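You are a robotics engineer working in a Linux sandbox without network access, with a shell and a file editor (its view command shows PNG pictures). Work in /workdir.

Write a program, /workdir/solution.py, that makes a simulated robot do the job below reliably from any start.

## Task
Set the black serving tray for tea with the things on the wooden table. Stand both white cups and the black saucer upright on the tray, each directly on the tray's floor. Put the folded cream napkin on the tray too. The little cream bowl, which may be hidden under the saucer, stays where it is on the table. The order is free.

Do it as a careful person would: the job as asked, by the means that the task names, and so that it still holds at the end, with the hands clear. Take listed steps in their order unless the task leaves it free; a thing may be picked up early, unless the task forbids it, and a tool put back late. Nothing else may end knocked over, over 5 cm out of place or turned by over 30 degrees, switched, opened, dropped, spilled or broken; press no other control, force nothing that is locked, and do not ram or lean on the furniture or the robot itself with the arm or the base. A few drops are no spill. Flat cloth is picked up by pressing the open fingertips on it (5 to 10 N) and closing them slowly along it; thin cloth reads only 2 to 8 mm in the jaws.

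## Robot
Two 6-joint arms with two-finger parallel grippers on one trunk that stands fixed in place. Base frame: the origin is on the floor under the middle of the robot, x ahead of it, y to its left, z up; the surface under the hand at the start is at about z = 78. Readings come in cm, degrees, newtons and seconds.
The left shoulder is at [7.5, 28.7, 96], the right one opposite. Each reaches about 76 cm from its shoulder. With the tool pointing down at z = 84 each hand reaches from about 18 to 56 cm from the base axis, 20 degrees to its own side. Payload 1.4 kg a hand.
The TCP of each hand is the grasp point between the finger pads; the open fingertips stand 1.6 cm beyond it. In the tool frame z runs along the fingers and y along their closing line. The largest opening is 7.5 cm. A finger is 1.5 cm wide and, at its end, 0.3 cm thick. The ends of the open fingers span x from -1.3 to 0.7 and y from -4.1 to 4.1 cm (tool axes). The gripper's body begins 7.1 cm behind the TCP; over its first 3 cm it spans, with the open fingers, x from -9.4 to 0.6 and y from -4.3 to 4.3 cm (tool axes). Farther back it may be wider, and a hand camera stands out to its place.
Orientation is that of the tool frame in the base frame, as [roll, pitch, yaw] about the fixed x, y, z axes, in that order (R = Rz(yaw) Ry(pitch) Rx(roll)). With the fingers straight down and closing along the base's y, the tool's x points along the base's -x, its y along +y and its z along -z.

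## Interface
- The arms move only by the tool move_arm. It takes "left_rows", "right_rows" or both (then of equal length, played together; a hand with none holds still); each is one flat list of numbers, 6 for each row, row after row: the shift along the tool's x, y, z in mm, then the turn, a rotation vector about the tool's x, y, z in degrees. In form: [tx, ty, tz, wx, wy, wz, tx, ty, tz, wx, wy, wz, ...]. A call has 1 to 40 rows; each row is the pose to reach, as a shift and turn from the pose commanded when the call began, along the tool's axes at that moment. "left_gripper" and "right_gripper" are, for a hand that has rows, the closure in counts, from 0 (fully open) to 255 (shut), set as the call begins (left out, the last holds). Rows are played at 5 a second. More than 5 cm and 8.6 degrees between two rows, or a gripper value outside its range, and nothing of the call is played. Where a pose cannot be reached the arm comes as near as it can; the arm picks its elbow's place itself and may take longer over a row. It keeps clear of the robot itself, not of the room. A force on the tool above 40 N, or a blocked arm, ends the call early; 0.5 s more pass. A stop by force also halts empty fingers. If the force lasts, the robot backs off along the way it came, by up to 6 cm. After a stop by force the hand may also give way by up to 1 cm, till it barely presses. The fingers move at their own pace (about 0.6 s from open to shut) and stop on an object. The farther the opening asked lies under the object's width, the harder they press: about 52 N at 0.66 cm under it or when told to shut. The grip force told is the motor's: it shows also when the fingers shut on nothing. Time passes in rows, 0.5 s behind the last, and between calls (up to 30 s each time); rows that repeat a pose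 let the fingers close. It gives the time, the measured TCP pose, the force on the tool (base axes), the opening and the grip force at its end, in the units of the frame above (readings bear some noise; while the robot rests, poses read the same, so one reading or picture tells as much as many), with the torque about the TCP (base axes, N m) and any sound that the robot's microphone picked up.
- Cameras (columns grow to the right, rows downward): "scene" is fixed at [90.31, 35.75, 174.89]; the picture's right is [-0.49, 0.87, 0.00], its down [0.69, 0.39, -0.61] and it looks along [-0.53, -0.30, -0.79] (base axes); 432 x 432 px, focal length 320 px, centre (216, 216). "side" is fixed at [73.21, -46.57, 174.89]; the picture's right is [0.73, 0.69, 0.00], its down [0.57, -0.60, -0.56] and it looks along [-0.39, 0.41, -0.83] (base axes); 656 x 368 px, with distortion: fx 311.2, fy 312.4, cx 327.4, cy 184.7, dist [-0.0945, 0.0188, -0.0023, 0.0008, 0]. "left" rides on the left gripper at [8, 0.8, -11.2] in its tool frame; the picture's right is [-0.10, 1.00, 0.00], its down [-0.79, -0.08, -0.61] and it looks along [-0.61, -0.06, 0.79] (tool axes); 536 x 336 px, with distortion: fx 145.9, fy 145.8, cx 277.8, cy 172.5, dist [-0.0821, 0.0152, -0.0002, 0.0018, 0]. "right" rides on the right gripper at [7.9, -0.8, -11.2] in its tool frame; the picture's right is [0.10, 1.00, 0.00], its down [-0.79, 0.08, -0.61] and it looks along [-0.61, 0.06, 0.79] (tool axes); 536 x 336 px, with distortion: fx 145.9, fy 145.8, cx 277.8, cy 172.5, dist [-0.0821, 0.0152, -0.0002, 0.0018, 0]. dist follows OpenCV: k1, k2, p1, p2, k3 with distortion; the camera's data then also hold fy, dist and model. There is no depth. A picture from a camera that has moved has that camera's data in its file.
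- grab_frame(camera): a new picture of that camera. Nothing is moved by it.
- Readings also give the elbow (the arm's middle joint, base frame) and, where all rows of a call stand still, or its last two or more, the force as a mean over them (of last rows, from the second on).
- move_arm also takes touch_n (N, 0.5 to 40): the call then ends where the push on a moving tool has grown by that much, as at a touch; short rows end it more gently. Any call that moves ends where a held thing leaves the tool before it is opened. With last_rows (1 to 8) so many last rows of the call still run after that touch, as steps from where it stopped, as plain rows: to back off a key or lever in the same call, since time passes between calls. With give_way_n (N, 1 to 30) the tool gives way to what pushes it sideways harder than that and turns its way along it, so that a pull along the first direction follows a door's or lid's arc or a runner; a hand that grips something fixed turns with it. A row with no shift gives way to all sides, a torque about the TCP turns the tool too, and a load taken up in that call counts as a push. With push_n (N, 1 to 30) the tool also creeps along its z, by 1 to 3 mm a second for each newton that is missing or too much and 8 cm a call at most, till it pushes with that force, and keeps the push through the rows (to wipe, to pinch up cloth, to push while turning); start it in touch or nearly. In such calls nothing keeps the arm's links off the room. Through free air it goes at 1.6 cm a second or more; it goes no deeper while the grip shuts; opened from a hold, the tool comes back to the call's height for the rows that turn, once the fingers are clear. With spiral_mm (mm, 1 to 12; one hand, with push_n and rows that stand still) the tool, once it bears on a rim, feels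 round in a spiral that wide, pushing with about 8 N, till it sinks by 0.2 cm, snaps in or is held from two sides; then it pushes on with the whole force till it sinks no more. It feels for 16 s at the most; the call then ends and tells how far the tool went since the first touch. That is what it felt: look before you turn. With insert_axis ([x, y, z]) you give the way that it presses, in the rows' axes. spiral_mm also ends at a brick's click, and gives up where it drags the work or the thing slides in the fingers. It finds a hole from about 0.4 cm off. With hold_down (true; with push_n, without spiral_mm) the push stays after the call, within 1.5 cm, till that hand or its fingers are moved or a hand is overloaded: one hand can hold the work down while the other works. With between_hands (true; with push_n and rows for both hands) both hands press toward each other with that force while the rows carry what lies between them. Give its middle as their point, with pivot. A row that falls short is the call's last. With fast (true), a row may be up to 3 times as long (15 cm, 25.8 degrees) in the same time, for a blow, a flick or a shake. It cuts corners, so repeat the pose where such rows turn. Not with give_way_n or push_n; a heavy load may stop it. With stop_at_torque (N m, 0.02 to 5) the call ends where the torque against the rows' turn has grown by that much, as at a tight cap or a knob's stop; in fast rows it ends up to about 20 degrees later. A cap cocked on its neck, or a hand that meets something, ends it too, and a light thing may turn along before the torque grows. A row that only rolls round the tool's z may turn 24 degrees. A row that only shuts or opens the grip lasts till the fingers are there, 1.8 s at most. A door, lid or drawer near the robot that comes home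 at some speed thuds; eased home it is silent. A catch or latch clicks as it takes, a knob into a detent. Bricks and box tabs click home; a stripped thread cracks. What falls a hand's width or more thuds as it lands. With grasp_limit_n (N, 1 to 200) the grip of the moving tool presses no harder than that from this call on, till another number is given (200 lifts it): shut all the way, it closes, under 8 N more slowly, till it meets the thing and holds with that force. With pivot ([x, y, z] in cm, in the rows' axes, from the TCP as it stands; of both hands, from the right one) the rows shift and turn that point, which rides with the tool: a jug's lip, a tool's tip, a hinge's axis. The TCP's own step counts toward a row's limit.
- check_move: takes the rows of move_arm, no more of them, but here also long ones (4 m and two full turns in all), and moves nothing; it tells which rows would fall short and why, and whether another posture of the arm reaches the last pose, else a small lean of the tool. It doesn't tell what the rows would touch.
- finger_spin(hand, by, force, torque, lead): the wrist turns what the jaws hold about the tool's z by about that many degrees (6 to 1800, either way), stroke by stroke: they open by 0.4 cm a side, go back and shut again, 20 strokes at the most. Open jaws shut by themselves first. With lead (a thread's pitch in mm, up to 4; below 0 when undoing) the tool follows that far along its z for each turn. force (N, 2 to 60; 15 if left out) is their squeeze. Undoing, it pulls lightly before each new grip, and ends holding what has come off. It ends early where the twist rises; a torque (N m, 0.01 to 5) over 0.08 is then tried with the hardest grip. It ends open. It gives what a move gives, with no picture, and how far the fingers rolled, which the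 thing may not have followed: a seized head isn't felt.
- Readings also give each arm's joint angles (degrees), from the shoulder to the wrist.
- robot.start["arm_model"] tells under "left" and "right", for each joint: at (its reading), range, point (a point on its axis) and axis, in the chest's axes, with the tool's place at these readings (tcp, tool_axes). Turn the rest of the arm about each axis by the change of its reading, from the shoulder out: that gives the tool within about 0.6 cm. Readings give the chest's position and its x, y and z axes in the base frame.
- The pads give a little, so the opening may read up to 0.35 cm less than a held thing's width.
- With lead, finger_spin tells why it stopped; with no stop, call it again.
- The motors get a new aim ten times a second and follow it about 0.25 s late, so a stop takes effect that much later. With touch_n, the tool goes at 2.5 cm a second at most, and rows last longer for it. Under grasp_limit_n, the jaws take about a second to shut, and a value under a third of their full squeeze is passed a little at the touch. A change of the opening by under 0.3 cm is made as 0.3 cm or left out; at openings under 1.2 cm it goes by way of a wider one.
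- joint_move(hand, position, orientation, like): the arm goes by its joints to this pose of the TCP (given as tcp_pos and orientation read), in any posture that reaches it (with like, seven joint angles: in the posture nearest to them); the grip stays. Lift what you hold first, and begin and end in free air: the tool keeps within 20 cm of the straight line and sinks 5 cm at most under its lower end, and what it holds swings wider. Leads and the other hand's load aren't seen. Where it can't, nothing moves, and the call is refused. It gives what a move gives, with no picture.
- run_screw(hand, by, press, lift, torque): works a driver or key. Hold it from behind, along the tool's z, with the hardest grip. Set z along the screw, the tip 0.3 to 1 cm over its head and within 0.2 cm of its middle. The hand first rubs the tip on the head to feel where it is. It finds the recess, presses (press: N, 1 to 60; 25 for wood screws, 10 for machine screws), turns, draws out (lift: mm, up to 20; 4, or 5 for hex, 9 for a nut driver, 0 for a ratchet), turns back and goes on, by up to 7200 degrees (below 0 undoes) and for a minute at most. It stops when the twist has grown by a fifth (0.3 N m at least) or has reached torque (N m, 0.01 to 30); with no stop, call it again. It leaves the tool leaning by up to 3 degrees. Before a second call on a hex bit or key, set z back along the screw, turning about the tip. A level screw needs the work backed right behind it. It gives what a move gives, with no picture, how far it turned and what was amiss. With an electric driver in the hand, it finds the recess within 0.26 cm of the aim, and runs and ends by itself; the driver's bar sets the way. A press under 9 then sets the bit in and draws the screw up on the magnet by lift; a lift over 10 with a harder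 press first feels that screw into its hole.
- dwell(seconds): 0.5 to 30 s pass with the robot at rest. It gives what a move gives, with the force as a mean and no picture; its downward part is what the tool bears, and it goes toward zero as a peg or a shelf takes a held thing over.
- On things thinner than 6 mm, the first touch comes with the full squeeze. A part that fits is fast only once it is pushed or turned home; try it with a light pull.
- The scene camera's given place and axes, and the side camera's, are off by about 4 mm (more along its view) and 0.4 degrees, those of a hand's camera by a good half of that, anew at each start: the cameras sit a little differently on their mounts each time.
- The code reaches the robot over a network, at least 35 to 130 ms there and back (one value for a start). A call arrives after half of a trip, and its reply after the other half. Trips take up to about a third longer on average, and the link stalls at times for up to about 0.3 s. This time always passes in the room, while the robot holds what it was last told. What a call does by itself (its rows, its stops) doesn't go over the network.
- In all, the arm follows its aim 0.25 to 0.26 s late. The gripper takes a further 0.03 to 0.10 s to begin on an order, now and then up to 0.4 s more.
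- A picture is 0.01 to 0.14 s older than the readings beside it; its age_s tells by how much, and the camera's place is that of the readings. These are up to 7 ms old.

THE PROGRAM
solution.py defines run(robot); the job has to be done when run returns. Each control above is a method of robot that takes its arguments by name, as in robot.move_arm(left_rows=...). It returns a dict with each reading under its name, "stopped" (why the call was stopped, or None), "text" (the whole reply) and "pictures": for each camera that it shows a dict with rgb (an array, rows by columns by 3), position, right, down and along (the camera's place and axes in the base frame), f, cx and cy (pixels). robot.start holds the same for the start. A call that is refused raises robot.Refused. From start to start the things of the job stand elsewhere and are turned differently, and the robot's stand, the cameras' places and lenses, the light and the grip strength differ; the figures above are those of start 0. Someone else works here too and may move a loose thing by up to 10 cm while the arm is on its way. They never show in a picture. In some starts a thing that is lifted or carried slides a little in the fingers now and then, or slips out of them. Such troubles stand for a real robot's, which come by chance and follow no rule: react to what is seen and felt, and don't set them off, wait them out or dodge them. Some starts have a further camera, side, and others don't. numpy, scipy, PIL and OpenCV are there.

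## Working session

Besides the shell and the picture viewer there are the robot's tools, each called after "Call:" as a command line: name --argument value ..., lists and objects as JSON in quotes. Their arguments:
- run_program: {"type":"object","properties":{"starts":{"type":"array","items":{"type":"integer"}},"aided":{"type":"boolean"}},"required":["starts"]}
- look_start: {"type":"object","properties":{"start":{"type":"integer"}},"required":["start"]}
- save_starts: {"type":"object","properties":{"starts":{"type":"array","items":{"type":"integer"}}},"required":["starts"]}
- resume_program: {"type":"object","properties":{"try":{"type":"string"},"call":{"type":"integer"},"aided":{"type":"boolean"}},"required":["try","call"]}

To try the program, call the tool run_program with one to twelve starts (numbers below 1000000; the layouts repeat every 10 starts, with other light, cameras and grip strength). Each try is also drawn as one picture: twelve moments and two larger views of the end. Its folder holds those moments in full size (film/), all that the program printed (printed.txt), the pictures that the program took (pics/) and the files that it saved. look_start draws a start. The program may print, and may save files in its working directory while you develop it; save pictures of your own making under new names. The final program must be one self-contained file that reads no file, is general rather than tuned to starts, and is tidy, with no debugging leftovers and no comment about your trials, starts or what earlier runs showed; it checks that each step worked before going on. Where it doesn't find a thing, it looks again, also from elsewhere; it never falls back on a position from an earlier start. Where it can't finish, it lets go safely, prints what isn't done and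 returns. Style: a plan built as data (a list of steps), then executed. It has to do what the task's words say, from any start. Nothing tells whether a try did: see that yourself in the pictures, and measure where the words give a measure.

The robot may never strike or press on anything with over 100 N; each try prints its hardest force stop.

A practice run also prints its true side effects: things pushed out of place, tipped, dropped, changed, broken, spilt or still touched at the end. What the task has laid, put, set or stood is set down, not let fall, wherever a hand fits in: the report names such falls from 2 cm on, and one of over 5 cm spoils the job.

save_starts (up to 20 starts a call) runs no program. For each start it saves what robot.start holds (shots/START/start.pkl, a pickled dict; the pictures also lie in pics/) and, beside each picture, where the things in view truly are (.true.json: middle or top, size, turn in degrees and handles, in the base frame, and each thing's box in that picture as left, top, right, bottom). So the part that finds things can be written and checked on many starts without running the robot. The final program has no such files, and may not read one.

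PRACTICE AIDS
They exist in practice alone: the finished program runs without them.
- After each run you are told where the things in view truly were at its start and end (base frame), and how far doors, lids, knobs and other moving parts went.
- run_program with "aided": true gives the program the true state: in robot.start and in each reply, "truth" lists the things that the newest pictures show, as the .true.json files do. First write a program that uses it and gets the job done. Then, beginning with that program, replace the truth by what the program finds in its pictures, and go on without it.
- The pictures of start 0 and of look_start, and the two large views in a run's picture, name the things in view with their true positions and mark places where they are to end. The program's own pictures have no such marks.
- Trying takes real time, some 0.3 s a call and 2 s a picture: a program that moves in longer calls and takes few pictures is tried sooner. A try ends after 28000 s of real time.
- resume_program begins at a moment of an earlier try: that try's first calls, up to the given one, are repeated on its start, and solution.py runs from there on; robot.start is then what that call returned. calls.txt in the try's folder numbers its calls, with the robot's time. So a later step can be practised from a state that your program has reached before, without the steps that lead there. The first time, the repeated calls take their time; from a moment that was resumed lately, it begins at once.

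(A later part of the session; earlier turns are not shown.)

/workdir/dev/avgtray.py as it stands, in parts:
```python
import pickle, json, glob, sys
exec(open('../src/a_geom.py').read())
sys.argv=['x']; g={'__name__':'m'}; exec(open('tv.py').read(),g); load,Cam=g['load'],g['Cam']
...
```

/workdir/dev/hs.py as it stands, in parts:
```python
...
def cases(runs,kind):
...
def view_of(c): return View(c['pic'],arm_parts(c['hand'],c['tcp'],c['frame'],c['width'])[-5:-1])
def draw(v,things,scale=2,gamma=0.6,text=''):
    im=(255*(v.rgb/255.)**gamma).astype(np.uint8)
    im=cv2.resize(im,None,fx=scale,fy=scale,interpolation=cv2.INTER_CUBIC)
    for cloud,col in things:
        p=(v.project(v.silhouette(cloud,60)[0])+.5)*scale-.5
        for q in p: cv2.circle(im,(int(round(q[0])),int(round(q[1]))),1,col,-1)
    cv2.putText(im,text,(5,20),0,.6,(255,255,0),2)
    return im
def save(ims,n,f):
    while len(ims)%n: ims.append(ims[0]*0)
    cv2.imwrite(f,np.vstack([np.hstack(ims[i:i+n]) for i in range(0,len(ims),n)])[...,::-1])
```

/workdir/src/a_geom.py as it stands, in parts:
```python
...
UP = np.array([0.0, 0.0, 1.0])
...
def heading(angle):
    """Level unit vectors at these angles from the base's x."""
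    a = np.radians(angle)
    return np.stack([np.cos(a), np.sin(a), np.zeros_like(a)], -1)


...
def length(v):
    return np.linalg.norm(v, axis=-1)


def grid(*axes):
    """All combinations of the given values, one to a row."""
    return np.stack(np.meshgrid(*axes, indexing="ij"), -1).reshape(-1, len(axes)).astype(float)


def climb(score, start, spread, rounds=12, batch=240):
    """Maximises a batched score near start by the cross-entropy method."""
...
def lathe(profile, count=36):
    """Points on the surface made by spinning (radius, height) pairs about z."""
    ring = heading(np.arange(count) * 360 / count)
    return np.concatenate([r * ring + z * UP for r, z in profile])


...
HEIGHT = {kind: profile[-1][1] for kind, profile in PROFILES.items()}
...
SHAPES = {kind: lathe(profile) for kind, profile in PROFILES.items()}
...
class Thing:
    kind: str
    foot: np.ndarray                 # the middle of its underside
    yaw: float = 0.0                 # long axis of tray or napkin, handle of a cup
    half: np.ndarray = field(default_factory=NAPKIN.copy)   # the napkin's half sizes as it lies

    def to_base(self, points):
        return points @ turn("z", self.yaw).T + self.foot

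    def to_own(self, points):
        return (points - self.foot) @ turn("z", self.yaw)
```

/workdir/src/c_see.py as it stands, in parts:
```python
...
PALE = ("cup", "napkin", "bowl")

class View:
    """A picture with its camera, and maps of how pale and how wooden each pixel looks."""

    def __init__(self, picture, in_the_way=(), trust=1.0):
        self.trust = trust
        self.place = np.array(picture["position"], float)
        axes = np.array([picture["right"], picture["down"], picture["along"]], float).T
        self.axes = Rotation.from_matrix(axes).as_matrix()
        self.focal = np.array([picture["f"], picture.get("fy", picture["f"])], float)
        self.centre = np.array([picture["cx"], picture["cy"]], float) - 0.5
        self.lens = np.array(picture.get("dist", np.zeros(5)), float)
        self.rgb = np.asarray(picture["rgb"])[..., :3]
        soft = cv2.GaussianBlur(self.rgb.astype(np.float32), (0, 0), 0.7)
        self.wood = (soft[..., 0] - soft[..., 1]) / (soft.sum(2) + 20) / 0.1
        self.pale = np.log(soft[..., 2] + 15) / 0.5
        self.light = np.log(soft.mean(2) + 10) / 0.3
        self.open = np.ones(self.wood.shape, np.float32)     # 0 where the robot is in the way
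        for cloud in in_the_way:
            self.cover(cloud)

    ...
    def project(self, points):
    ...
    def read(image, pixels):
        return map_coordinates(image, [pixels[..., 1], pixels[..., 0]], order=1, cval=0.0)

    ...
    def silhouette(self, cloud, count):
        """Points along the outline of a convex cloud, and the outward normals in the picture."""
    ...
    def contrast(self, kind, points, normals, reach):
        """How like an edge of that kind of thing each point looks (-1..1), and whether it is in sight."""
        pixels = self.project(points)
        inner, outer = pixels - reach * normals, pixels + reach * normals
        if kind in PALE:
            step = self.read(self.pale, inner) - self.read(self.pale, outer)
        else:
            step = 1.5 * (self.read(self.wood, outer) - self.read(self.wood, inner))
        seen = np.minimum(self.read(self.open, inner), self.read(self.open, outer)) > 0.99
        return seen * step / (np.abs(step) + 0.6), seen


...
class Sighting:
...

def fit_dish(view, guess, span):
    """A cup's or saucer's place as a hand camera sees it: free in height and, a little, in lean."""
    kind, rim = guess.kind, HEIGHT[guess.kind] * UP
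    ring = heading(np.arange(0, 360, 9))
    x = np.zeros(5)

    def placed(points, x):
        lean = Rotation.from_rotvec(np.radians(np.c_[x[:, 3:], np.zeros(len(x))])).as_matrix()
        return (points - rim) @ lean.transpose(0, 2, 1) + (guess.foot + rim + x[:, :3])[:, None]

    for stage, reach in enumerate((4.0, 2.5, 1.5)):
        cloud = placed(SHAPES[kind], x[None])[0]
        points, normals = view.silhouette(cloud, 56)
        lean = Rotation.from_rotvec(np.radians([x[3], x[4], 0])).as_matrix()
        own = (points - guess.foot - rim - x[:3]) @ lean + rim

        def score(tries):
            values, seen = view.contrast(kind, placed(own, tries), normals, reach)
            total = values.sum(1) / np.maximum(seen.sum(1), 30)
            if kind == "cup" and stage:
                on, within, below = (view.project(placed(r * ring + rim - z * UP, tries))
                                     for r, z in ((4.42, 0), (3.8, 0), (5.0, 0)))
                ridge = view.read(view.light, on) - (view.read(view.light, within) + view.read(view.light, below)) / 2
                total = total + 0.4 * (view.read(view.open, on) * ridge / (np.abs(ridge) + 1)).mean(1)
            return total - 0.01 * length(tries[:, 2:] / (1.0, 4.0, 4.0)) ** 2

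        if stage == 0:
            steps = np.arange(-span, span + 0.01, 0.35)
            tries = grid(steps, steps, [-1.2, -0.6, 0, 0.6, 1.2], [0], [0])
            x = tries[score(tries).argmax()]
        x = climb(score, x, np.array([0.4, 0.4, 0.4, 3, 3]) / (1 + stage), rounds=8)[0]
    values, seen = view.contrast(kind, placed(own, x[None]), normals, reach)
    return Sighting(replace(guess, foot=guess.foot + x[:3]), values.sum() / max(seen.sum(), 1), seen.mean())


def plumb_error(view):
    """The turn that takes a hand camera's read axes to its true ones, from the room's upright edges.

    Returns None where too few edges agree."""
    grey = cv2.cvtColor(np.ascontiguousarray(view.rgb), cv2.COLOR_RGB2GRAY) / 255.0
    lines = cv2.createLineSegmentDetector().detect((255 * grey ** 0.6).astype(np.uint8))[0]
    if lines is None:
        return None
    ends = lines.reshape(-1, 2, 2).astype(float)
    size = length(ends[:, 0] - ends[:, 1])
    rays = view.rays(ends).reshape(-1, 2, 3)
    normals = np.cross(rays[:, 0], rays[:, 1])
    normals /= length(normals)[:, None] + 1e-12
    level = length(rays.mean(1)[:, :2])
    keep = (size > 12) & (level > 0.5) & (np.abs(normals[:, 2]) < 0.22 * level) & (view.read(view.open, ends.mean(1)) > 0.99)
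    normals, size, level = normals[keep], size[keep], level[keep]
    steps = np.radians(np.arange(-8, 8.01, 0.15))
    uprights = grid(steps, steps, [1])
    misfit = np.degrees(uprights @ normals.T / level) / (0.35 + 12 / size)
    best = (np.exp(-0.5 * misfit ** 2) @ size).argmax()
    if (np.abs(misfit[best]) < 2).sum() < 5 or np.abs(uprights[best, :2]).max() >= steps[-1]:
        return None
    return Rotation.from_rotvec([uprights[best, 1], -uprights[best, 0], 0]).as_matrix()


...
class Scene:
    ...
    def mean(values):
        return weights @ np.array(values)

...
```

View /workdir/pics/m1.png

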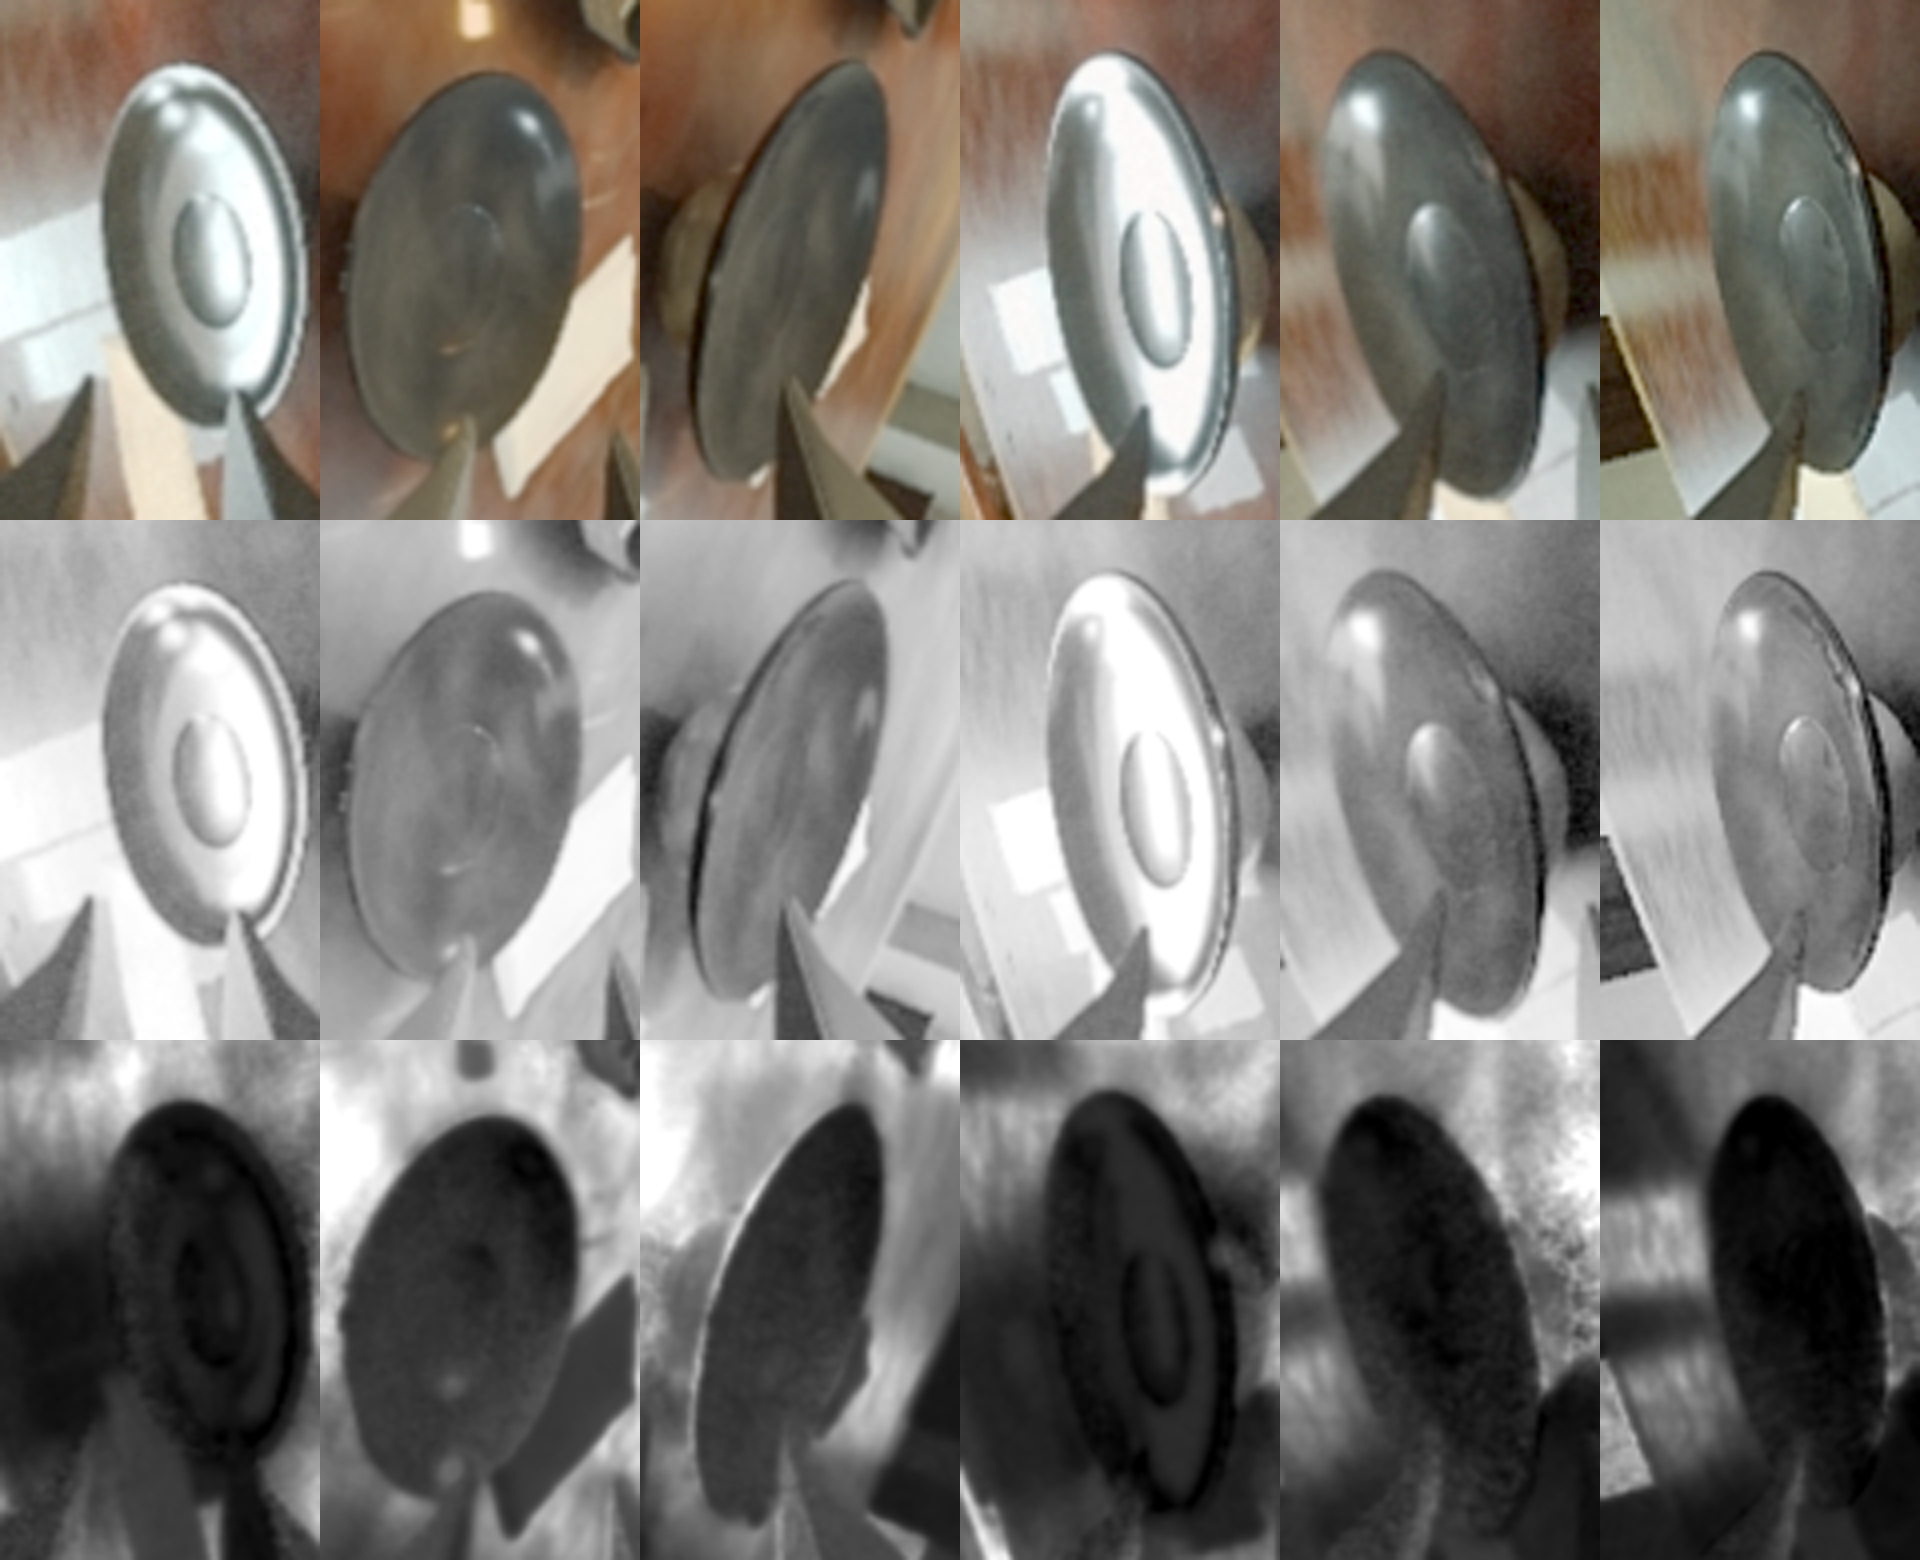

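```bash
cd /workdir; python3 - <<'EOF'
import re
p='src/c_see.py'; s=open(p).read()
s=s.replace("""        self.light = np.log(soft.mean(2) + 10) / 0.3
""","""        self.light = np.log(soft.mean(2) + 10) / 0.3
        self.red = np.log(soft[..., 0] + 10) / 0.15
""")
s=s.replace("""        if kind in PALE:
            step = self.read(self.pale, inner) - self.read(self.pale, outer)
        else:
            step = 1.5 * (self.read(self.wood, outer) - self.read(self.wood, inner))
        seen = np.minimum(self.read(self.open, inner), self.read(self.open, outer)) > 0.99
        return seen * step / (np.abs(step) + 0.6), seen
""","""
        def rise(image):
            return self.read(image, outer) - self.read(image, inner)

        if kind in PALE:
            value = level_off(-rise(self.pale))
        elif kind == "glossy":       # black glaze, seen at a slant, may mirror the windows
            red = rise(self.red)
            value = 0.45 * level_off(1.5 * rise(self.wood)) + 0.7 * level_off(np.maximum(red, -0.3 * red) / 2)
        else:
            value = level_off(1.5 * rise(self.wood))
        seen = np.minimum(self.read(self.open, inner), self.read(self.open, outer)) > 0.99
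        return seen * value, seen
""")
s=s.replace('''class View:
''','''def level_off(step):
    return step / (np.abs(step) + 0.6)


class View:
''')
a=s.index('def fit_dish'); b=s.index('def plumb_error')
s=s[:a]+'''def fit_dish(view, guess, span):
    """A cup's or saucer's place as a hand camera sees it: free in height and, a little, in lean."""
    kind, rim = guess.kind, HEIGHT[guess.kind] * UP
    look = "glossy" if kind == "saucer" else kind
    ring = heading(np.arange(0, 360, 9))
    x = np.zeros(5)

    def lean(x):
        return Rotation.from_rotvec(np.radians(np.c_[x[:, 3:], np.zeros(len(x))])).as_matrix() @ guess.lean

    def placed(points, x):
        return (points - rim) @ lean(x).transpose(0, 2, 1) + (guess.foot + guess.lean @ rim + x[:, :3])[:, None]

    for stage, reach in enumerate((3.5, 2.2, 1.4, 1.0)):
        cloud = placed(SHAPES[kind], x[None])[0]
        points, normals = view.silhouette(cloud, 72)
        own = (points - placed(rim[None], x[None])[0]) @ lean(x[None])[0] + rim

        def score(tries):
            values, seen = view.contrast(look, placed(own, tries), normals, reach)
            total = values.sum(1) / np.maximum(seen.sum(1), 40)
            if kind == "cup" and stage:
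                on, within, below = (view.project(placed(r * ring + rim - z * UP, tries))
                                     for r, z in ((4.42, 0), (3.8, 0), (5.0, 0)))
                ridge = view.read(view.light, on) - (view.read(view.light, within) + view.read(view.light, below)) / 2
                total = total + 0.4 * (view.read(view.open, on) * ridge / (np.abs(ridge) + 1)).mean(1)
            return total - 0.006 * length(tries[:, 2:] / (1.0, 4.0, 4.0)) ** 2

        if stage == 0:
            steps = np.arange(-span, span + 0.01, 0.35)
            tries = grid(steps, steps, [-1.2, -0.6, 0, 0.6, 1.2], [0], [0])
            x = tries[score(tries).argmax()]
        x = climb(score, x, np.array([0.6, 0.6, 0.5, 3, 3]) / (1 + 0.7 * stage), rounds=10)[0]
    values, seen = view.contrast(look, placed(own, x[None]), normals, 1.5)
    found = replace(guess, foot=placed(np.zeros((1, 3)), x[None])[0, 0], lean=lean(x[None])[0])
    return Sighting(found, values.sum() / max(seen.sum(), 1), seen.mean())


'''+s[b:]
open(p,'w').write(s)
p='src/a_geom.py'; s=open(p).read()
s=s.replace("""half sizes as it lies
""","""half sizes as it lies
    lean: np.ndarray = field(default_factory=np.eye(3).copy)   # of a dish, as a hand's camera saw it
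""")
open(p,'w').write(s)
EOF
cat > dev/t5.py <<'EOF'
exec(open('/workdir/dev/hs.py').read())
cs=cases(sorted(glob.glob('/workdir/runs/01[67]_*')),'saucer')
pick=[('017_start0',7),('017_start1',6),('017_start1',8),('017_start3',8),('017_start4',7),('017_start4',9),('017_start5',7),('017_start5',9),('016_start2',8),('017_start5',13)]
ims=[]
for c in cs:
    if c['tilt']: continue
    v=view_of(c); t=time.time()
    f=fit_dish(v,Thing('saucer',c['true']+(0.5,-0.5,0)),3.5); th=f.thing
    hd=c['frame'][:,2]*(1,1,0); hd/=length(hd); off=-6.8*hd+1.75*UP
    pe=plumb_error(v)
    print(c['run'],c['n'],'z%.0f'%c['tcp'][2],'err',th.foot-c['true'],'grasp err',th.foot+th.lean@off-c['true']-off,'lean',Rotation.from_matrix(th.lean).as_rotvec(degrees=True)[:2],'plumb',None if pe is None else -Rotation.from_matrix(pe).as_rotvec(degrees=True)[:2],'q%.2f'%f.quality,'%.1fs'%(time.time()-t))
    if (c['run'],c['n']) in pick:
        im=draw(v,[(SHAPES['saucer']@th.lean.T+th.foot,(255,0,0))],scale=4)
        m=(v.project(th.foot+2*UP)*4).astype(int)
        ims.append(im[m[1]-280:m[1]+240,m[0]-160:m[0]+160])
save(ims,5,'/workdir/pics/m1.png')
EOF
python3 dev/t5.py
```

```text
016_start2 6 z92 err [-0.01 -0.04 -0.49] grasp err [ 0.01 -0.07 -0.34] lean [1.13 0.73] plumb [0.95 0.55] q0.70 0.2s
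016_start2 8 z85 err [ 0.38 -0.88 -0.86] grasp err [ 0.38 -0.85 -0.93] lean [-0.96  0.07] plumb [1.1  0.55] q0.64 0.2s
017_start0 7 z91 err [-0.12 -0.85 -1.1 ] grasp err [ 0.04 -0.78 -0.91] lean [-2.16  4.98] plumb [-1.75  4.45] q0.67 0.2s
017_start0 13 z92 err [ 0.31 -1.35 -1.37] grasp err [ 0.44 -1.36 -1.05] lean [0.23 3.88] plumb [-1.75  4.3 ] q0.67 0.2s
017_start0 19 z90 err [-0.19 -0.98 -1.02] grasp err [-0.03 -0.93 -0.78] lean [-1.73  5.05] plumb [-1.75  4.45] q0.67 0.2s
017_start0 26 z91 err [-0.17 -1.05 -1.07] grasp err [-0.01 -0.98 -0.87] lean [-2.13  4.97] plumb [-1.75  4.45] q0.67 0.2s
017_start0 33 z91 err [-0.14 -1.05 -1.08] grasp err [ 0.02 -0.99 -0.87] lean [-1.96  4.91] plumb [-1.75  4.6 ] q0.67 0.2s
017_start1 6 z92 err [-0.3  -0.66  0.02] grasp err [-0.3  -0.62  0.09] lean [-0.99 -0.16] plumb [-0.85 -0.65] q0.67 0.2s
017_start1 8 z85 err [-0.2  -0.55 -0.1 ] grasp err [-0.22 -0.49  0.02] lean [-2.09 -0.8 ] plumb [-1.   -0.05] q0.73 0.2s
017_start3 6 z91 err [0.48 0.18 0.16] grasp err [0.45 0.18 0.1 ] lean [ 0.01 -0.79] plumb [-0.1 -0.8] q0.69 0.2s
017_start3 8 z85 err [ 0.65 -0.32 -0.02] grasp err [ 0.63 -0.26 -0.27] lean [-2.03 -0.98] plumb [ 0.05 -0.65] q0.65 0.2s
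017_start3 15 z91 err [ 0.26 -0.02  0.24] grasp err [ 0.26 -0.02  0.22] lean [-0.17 -0.  ] plumb [ 0.05 -0.5 ] q0.69 0.3s
017_start3 17 z86 err [ 0.85 -0.56 -0.15] grasp err [ 0.8  -0.53 -0.36] lean [-0.76 -1.73] plumb [-0.1  -0.65] q0.63 0.3s
017_start3 24 z91 err [0.36 0.22 0.21] grasp err [0.35 0.22 0.19] lean [-0.04 -0.18] plumb [ 0.05 -0.65] q0.69 0.3s
017_start3 26 z85 err [ 0.49 -0.07  0.04] grasp err [ 0.47 -0.04 -0.12] lean [-1.07 -0.82] plumb [ 0.05 -0.8 ] q0.66 0.3s
017_start4 7 z91 err [ 0.7  -1.13  1.02] grasp err [ 0.78 -1.05  0.81] lean [-2.73  2.9 ] plumb [-4.15  3.85] q0.66 0.2s
017_start4 9 z85 err [ 0.86 -0.59  0.95] grasp err [ 0.96 -0.47  0.61] lean [-4.06  3.58] plumb [-3.85  4.  ] q0.70 0.2s
017_start4 11 z85 err [ 0.79 -0.67  0.84] grasp err [ 0.9  -0.55  0.52] lean [-4.12  4.01] plumb [-3.85  3.85] q0.70 0.2s
017_start5 7 z91 err [-0.08 -0.24 -0.49] grasp err [-0.01 -0.25 -0.39] lean [0.12 2.44] plumb [0.35 2.05] q0.73 0.2s
017_start5 9 z85 err [ 0.26 -0.38 -0.65] grasp err [ 0.33 -0.39 -0.56] lean [0.13 2.04] plumb [0.2 1.9] q0.73 0.2s
017_start5 11 z84 err [ 0.31 -0.5  -0.58] grasp err [ 0.37 -0.5  -0.51] lean [0.08 1.86] plumb [0.2 1.6] q0.75 0.2s
017_start5 13 z84 err [ 0.34 -0.46 -0.55] grasp err [ 0.4  -0.47 -0.45] lean [0.31 2.04] plumb [0.5 1.9] q0.74 0.2s
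```

View /workdir/pics/m1.png

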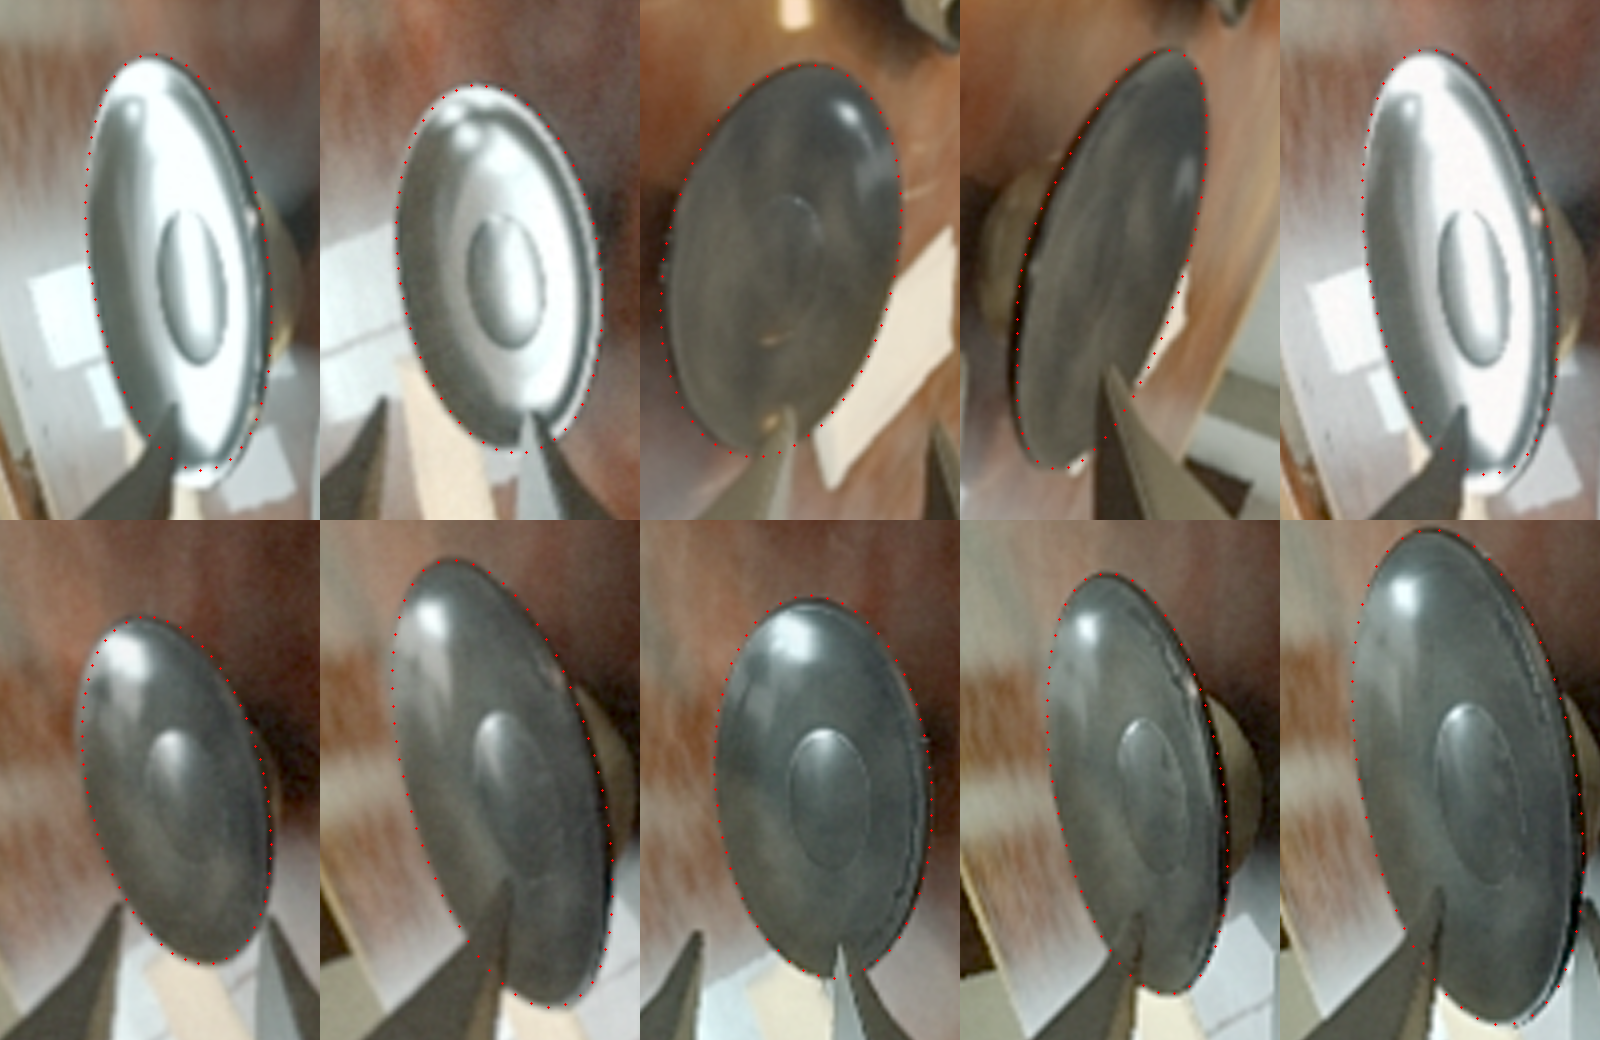

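```bash
cd /workdir; cat > dev/t7.py <<'EOF'
exec(open('/workdir/dev/hs.py').read())
cs=[c for c in cases(sorted(glob.glob('/workdir/runs/01[67]_*')),'saucer') if not c['tilt']]
src=open('/workdir/src/c_see.py').read()
for w in (0.3,0.6,1.0):
  for half in (2,1):
    exec(src.replace('-0.3 * red) / 2',f'-{w} * red) / {half}'))
    print('w',w,half)
    out=[];junk=[]
    for c in cs:
        v=view_of(c)
        f=fit_dish(v,Thing('saucer',c['true']+(0.5,-0.5,0)),3.5); th=f.thing
        hd=c['frame'][:,2]*(1,1,0); hd/=length(hd); off=-6.8*hd+1.75*UP
        e=th.foot+th.lean@off-c['true']-off
        pe=plumb_error(v)
        out.append(np.r_[e@hd,e@np.cross(UP,hd),e[2],Rotation.from_matrix(th.lean).as_rotvec(degrees=True)[:2]+Rotation.from_matrix(pe).as_rotvec(degrees=True)[:2],f.quality])
        if len(junk)<10: junk.append(fit_dish(v,Thing('saucer',c['true']+8*heading(len(junk)*100.)),3.5).quality)
    out=np.array(out); print(out[:,0]); print(' lean rms',np.sqrt((out[:,3:5]**2).mean(0)),'qmin',out[:,5].min(),'junk',np.array(junk))
EOF
python3 dev/t7.py
cat > dev/t8.py <<'EOF'
exec(open('/workdir/dev/hs.py').read())
cs=cases(sorted(glob.glob('/workdir/runs/01[67]_*')),'cup')
ims=[]
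for c in cs:
    v=view_of(c); t=time.time()
    f=fit_dish(v,Thing('cup',c['true']+(0.5,-0.5,0)),3.5); th=f.thing
    pe=plumb_error(v)
    rim=th.foot+th.lean@(6.6*UP)-6.6*UP
    print(c['run'],c['n'],c['hand'],'z%.0f'%c['tcp'][2],'old',c['found']-c['true'],'rim err',rim-c['true'],'lean',Rotation.from_matrix(th.lean).as_rotvec(degrees=True)[:2],'plumb',None if pe is None else -Rotation.from_matrix(pe).as_rotvec(degrees=True)[:2],'q%.2f'%f.quality)
    im=draw(v,[(SHAPES['cup']@th.lean.T+th.foot,(255,0,0)),(lathe([(4.62,6.6)])@th.lean.T+th.foot,(0,0,255))],scale=2,gamma=1)
    m=(v.project(th.foot+5*UP)*2).astype(int)
    im=np.pad(im,((150,150),(150,150),(0,0)))
    ims.append(im[m[1]:m[1]+300,m[0]:m[0]+300])
save(ims,6,'/workdir/pics/m1.png')
EOF
python3 dev/t8.py
```

```text
w 0.3 2
[ 0.06  0.89  0.61  1.3   0.67  0.73  0.75 -0.67 -0.51  0.17  0.62  0.19  0.93  0.07  0.35  1.25  0.74  0.8   0.23  0.47  0.59  0.57]
 lean rms [0.91 0.49] qmin 0.6305972012606534 junk [0.54 0.48 0.67 0.67 0.35 0.67 0.4  0.42 0.73 0.24]
w 0.3 1
[ 0.04  0.93  0.6   0.48  0.61  0.72  0.73 -0.65 -0.56  0.17  0.64  0.18  0.97  0.06  0.38  1.1   0.7   0.76  0.42  0.47  0.59  0.58]
 lean rms [0.86 0.5 ] qmin 0.7105894235464243 junk [0.61 0.57 0.76 0.76 0.45 0.76 0.5  0.52 0.81 0.35]
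w 0.6 2
[ 0.07  0.91  0.59  0.49  0.67  0.73  0.73 -0.14 -0.25  0.17  0.6   0.19 -0.29  0.05  0.48  1.17  0.73  0.8   0.28  0.47  0.59  0.56]
 lean rms [0.89 0.49] qmin 0.6499773263931274 junk [0.26 0.38 0.73 0.74 0.42 0.73 0.42 0.51 0.75 0.38]
w 0.6 1
[ 0.05  0.94  0.58  0.47  0.58  0.7   0.71 -0.19 -0.31  0.1   0.73  0.16 -0.31  0.04  0.51  1.03  0.72  0.8   0.33  0.52  0.59  0.57]
 lean rms [0.99 0.58] qmin 0.732344388961792 junk [0.36 0.47 0.81 0.81 0.52 0.81 0.52 0.6  0.83 0.48]
w 1.0 2
[ 0.07  0.92  0.58  0.48  0.66  0.71  0.73 -0.11 -0.65  0.1  -0.14  0.16 -0.19  0.03 -0.2   1.22  0.75  0.81  0.35  0.37  0.59  0.57]
 lean rms [0.71 0.63] qmin 0.6884433861934778 junk [0.29 0.43 0.77 0.77 0.47 0.77 0.43 0.57 0.75 0.66]
w 1.0 1
[ 0.05  0.92  0.62  0.46  0.56  0.68  0.69 -0.19 -0.68  0.08 -0.14  0.17 -0.19  0.02 -0.23  1.03  0.73  0.84  0.32  0.4   0.59  0.59]
 lean rms [0.78 0.68] qmin 0.7712982640121923 junk [0.39 0.53 0.83 0.83 0.56 0.83 0.54 0.65 0.82 0.52]
016_start2 82 left z91 old [ 0.95 -0.84 -0.34] rim err [ 0.91 -0.82 -0.31] lean [-0.09 -1.53] plumb [ 0.2 -2.6] q0.72
016_start2 84 left z88 old [ 0.8  -0.84 -0.44] rim err [ 0.77 -0.83 -0.41] lean [ 0.45 -2.29] plumb [ 0.2  -2.75] q0.71
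016_start2 101 right z92 old [ 0.13 -0.57  1.09] rim err [ 0.13 -0.61  1.17] lean [-0.07  1.01] plumb [1.1 0.4] q0.80
016_start2 103 right z89 old [ 0.1  -0.62  1.04] rim err [ 0.1  -0.64  1.05] lean [-0.52  0.67] plumb [0.5  0.25] q0.79
017_start0 84 left z92 old [ 0.31  0.32 -0.19] rim err [ 0.31  0.33 -0.18] lean [1.19 0.1 ] plumb [ 0.65 -2.45] q0.71
017_start0 86 left z88 old [ 0.25  0.42 -0.2 ] rim err [ 0.23  0.38 -0.13] lean [1.09 1.23] plumb [ 0.8 -2.6] q0.68
017_start0 103 right z92 old [-0.33 -0.32  0.9 ] rim err [-0.27 -0.34  0.95] lean [0.03 3.15] plumb [0.5 4.3] q0.79
017_start0 105 right z89 old [-0.15 -0.51  0.83] rim err [-0.14 -0.5   0.81] lean [-0.71  2.85] plumb [0.65 4.15] q0.78
017_start1 77 right z92 old [ 4.39 11.93  0.39] rim err [-0.28 -0.64  0.89] lean [-0.82 -0.55] plumb [-1.6 -0.5] q0.80
017_start1 82 right z92 old [-0.38 -1.05  0.83] rim err [-0.38 -1.09  0.97] lean [-0.81  0.03] plumb [-0.1  -4.55] q0.78
017_start1 84 right z89 old [-0.58 -1.24  0.82] rim err [-0.59 -1.26  0.83] lean [-1.89  0.51] plumb [-0.4 -4.7] q0.77
017_start1 102 left z91 old [ 0.47 -0.31 -0.44] rim err [ 0.42 -0.36 -0.43] lean [-1.42 -0.28] plumb [-3.1 -2.9] q0.71
017_start1 104 left z88 old [ 0.34 -0.19 -0.49] rim err [ 0.32 -0.2  -0.43] lean [-1.78 -0.83] plumb [-2.95 -2.6 ] q0.71
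017_start3 102 left z92 old [ 0.37 -0.03 -0.23] rim err [ 0.18 -0.08 -0.12] lean [-0.3   0.45] plumb [ 0.5  -0.05] q0.60
017_start3 104 left z88 old [ 0.18 -0.08 -0.15] rim err [ 0.14 -0.11 -0.1 ] lean [0.74 0.17] plumb [ 0.2 -0.5] q0.62
017_start3 121 right z92 old [-0.   -0.58  0.87] rim err [-0.   -0.66  0.93] lean [-0.16 -0.19] plumb [3.35 4.6 ] q0.74
017_start3 123 right z89 old [-0.04 -0.79  0.78] rim err [-0.04 -0.81  0.78] lean [-0.13  0.74] plumb [4.4  5.95] q0.74
017_start4 86 right z92 old [-0.57 -1.15  1.13] rim err [-0.59 -1.1   1.2 ] lean [-3.24  2.75] plumb [-4.9   1.45] q0.73
017_start4 88 right z89 old [-0.43 -1.03  0.93] rim err [-0.43 -1.03  0.93] lean [-3.79  4.22] plumb [-5.5   0.25] q0.71
017_start4 99 right z92 old [-0.13 -1.83  0.91] rim err [-0.17 -1.81  1.  ] lean [-3.24  2.25] plumb [-4.6   5.95] q0.77
017_start4 101 right z89 old [ 0.01 -1.72  0.63] rim err [-0.03 -1.71  0.69] lean [-4.21  2.64] plumb [-4.45  4.3 ] q0.72
017_start4 117 left z92 old [ 0.52 -0.22  0.04] rim err [ 0.48 -0.2   0.1 ] lean [-2.82 -0.31] plumb [-2.65 -2.3 ] q0.65
017_start4 119 left z88 old [ 0.38  0.31 -0.01] rim err [ 0.33  0.35 -0.  ] lean [-2.17 -1.13] plumb None q0.52
017_start5 161 right z92 old [-0.1   0.3   0.79] rim err [-0.08  0.35  0.86] lean [0.57 1.87] plumb [0.65 2.2 ] q0.83
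017_start5 163 right z88 old [-0.01  0.34  0.65] rim err [-0.01  0.36  0.68] lean [0.44 2.31] plumb [0.65 2.2 ] q0.84
017_start5 179 left z92 old [-0.04 -0.78 -0.61] rim err [-0.07 -0.81 -0.57] lean [0.81 1.63] plumb [0.5  0.25] q0.73
017_start5 181 left z88 old [ 0.64  0.28 -0.67] rim err [ 0.56  0.25 -0.6 ] lean [1.56 1.86] plumb [-0.55 -0.8 ] q0.72
017_start5 183 left z88 old [ 0.56  0.31 -0.74] rim err [ 0.54  0.28 -0.68] lean [1.06 1.6 ] plumb [ 0.2  -0.05] q0.73
```

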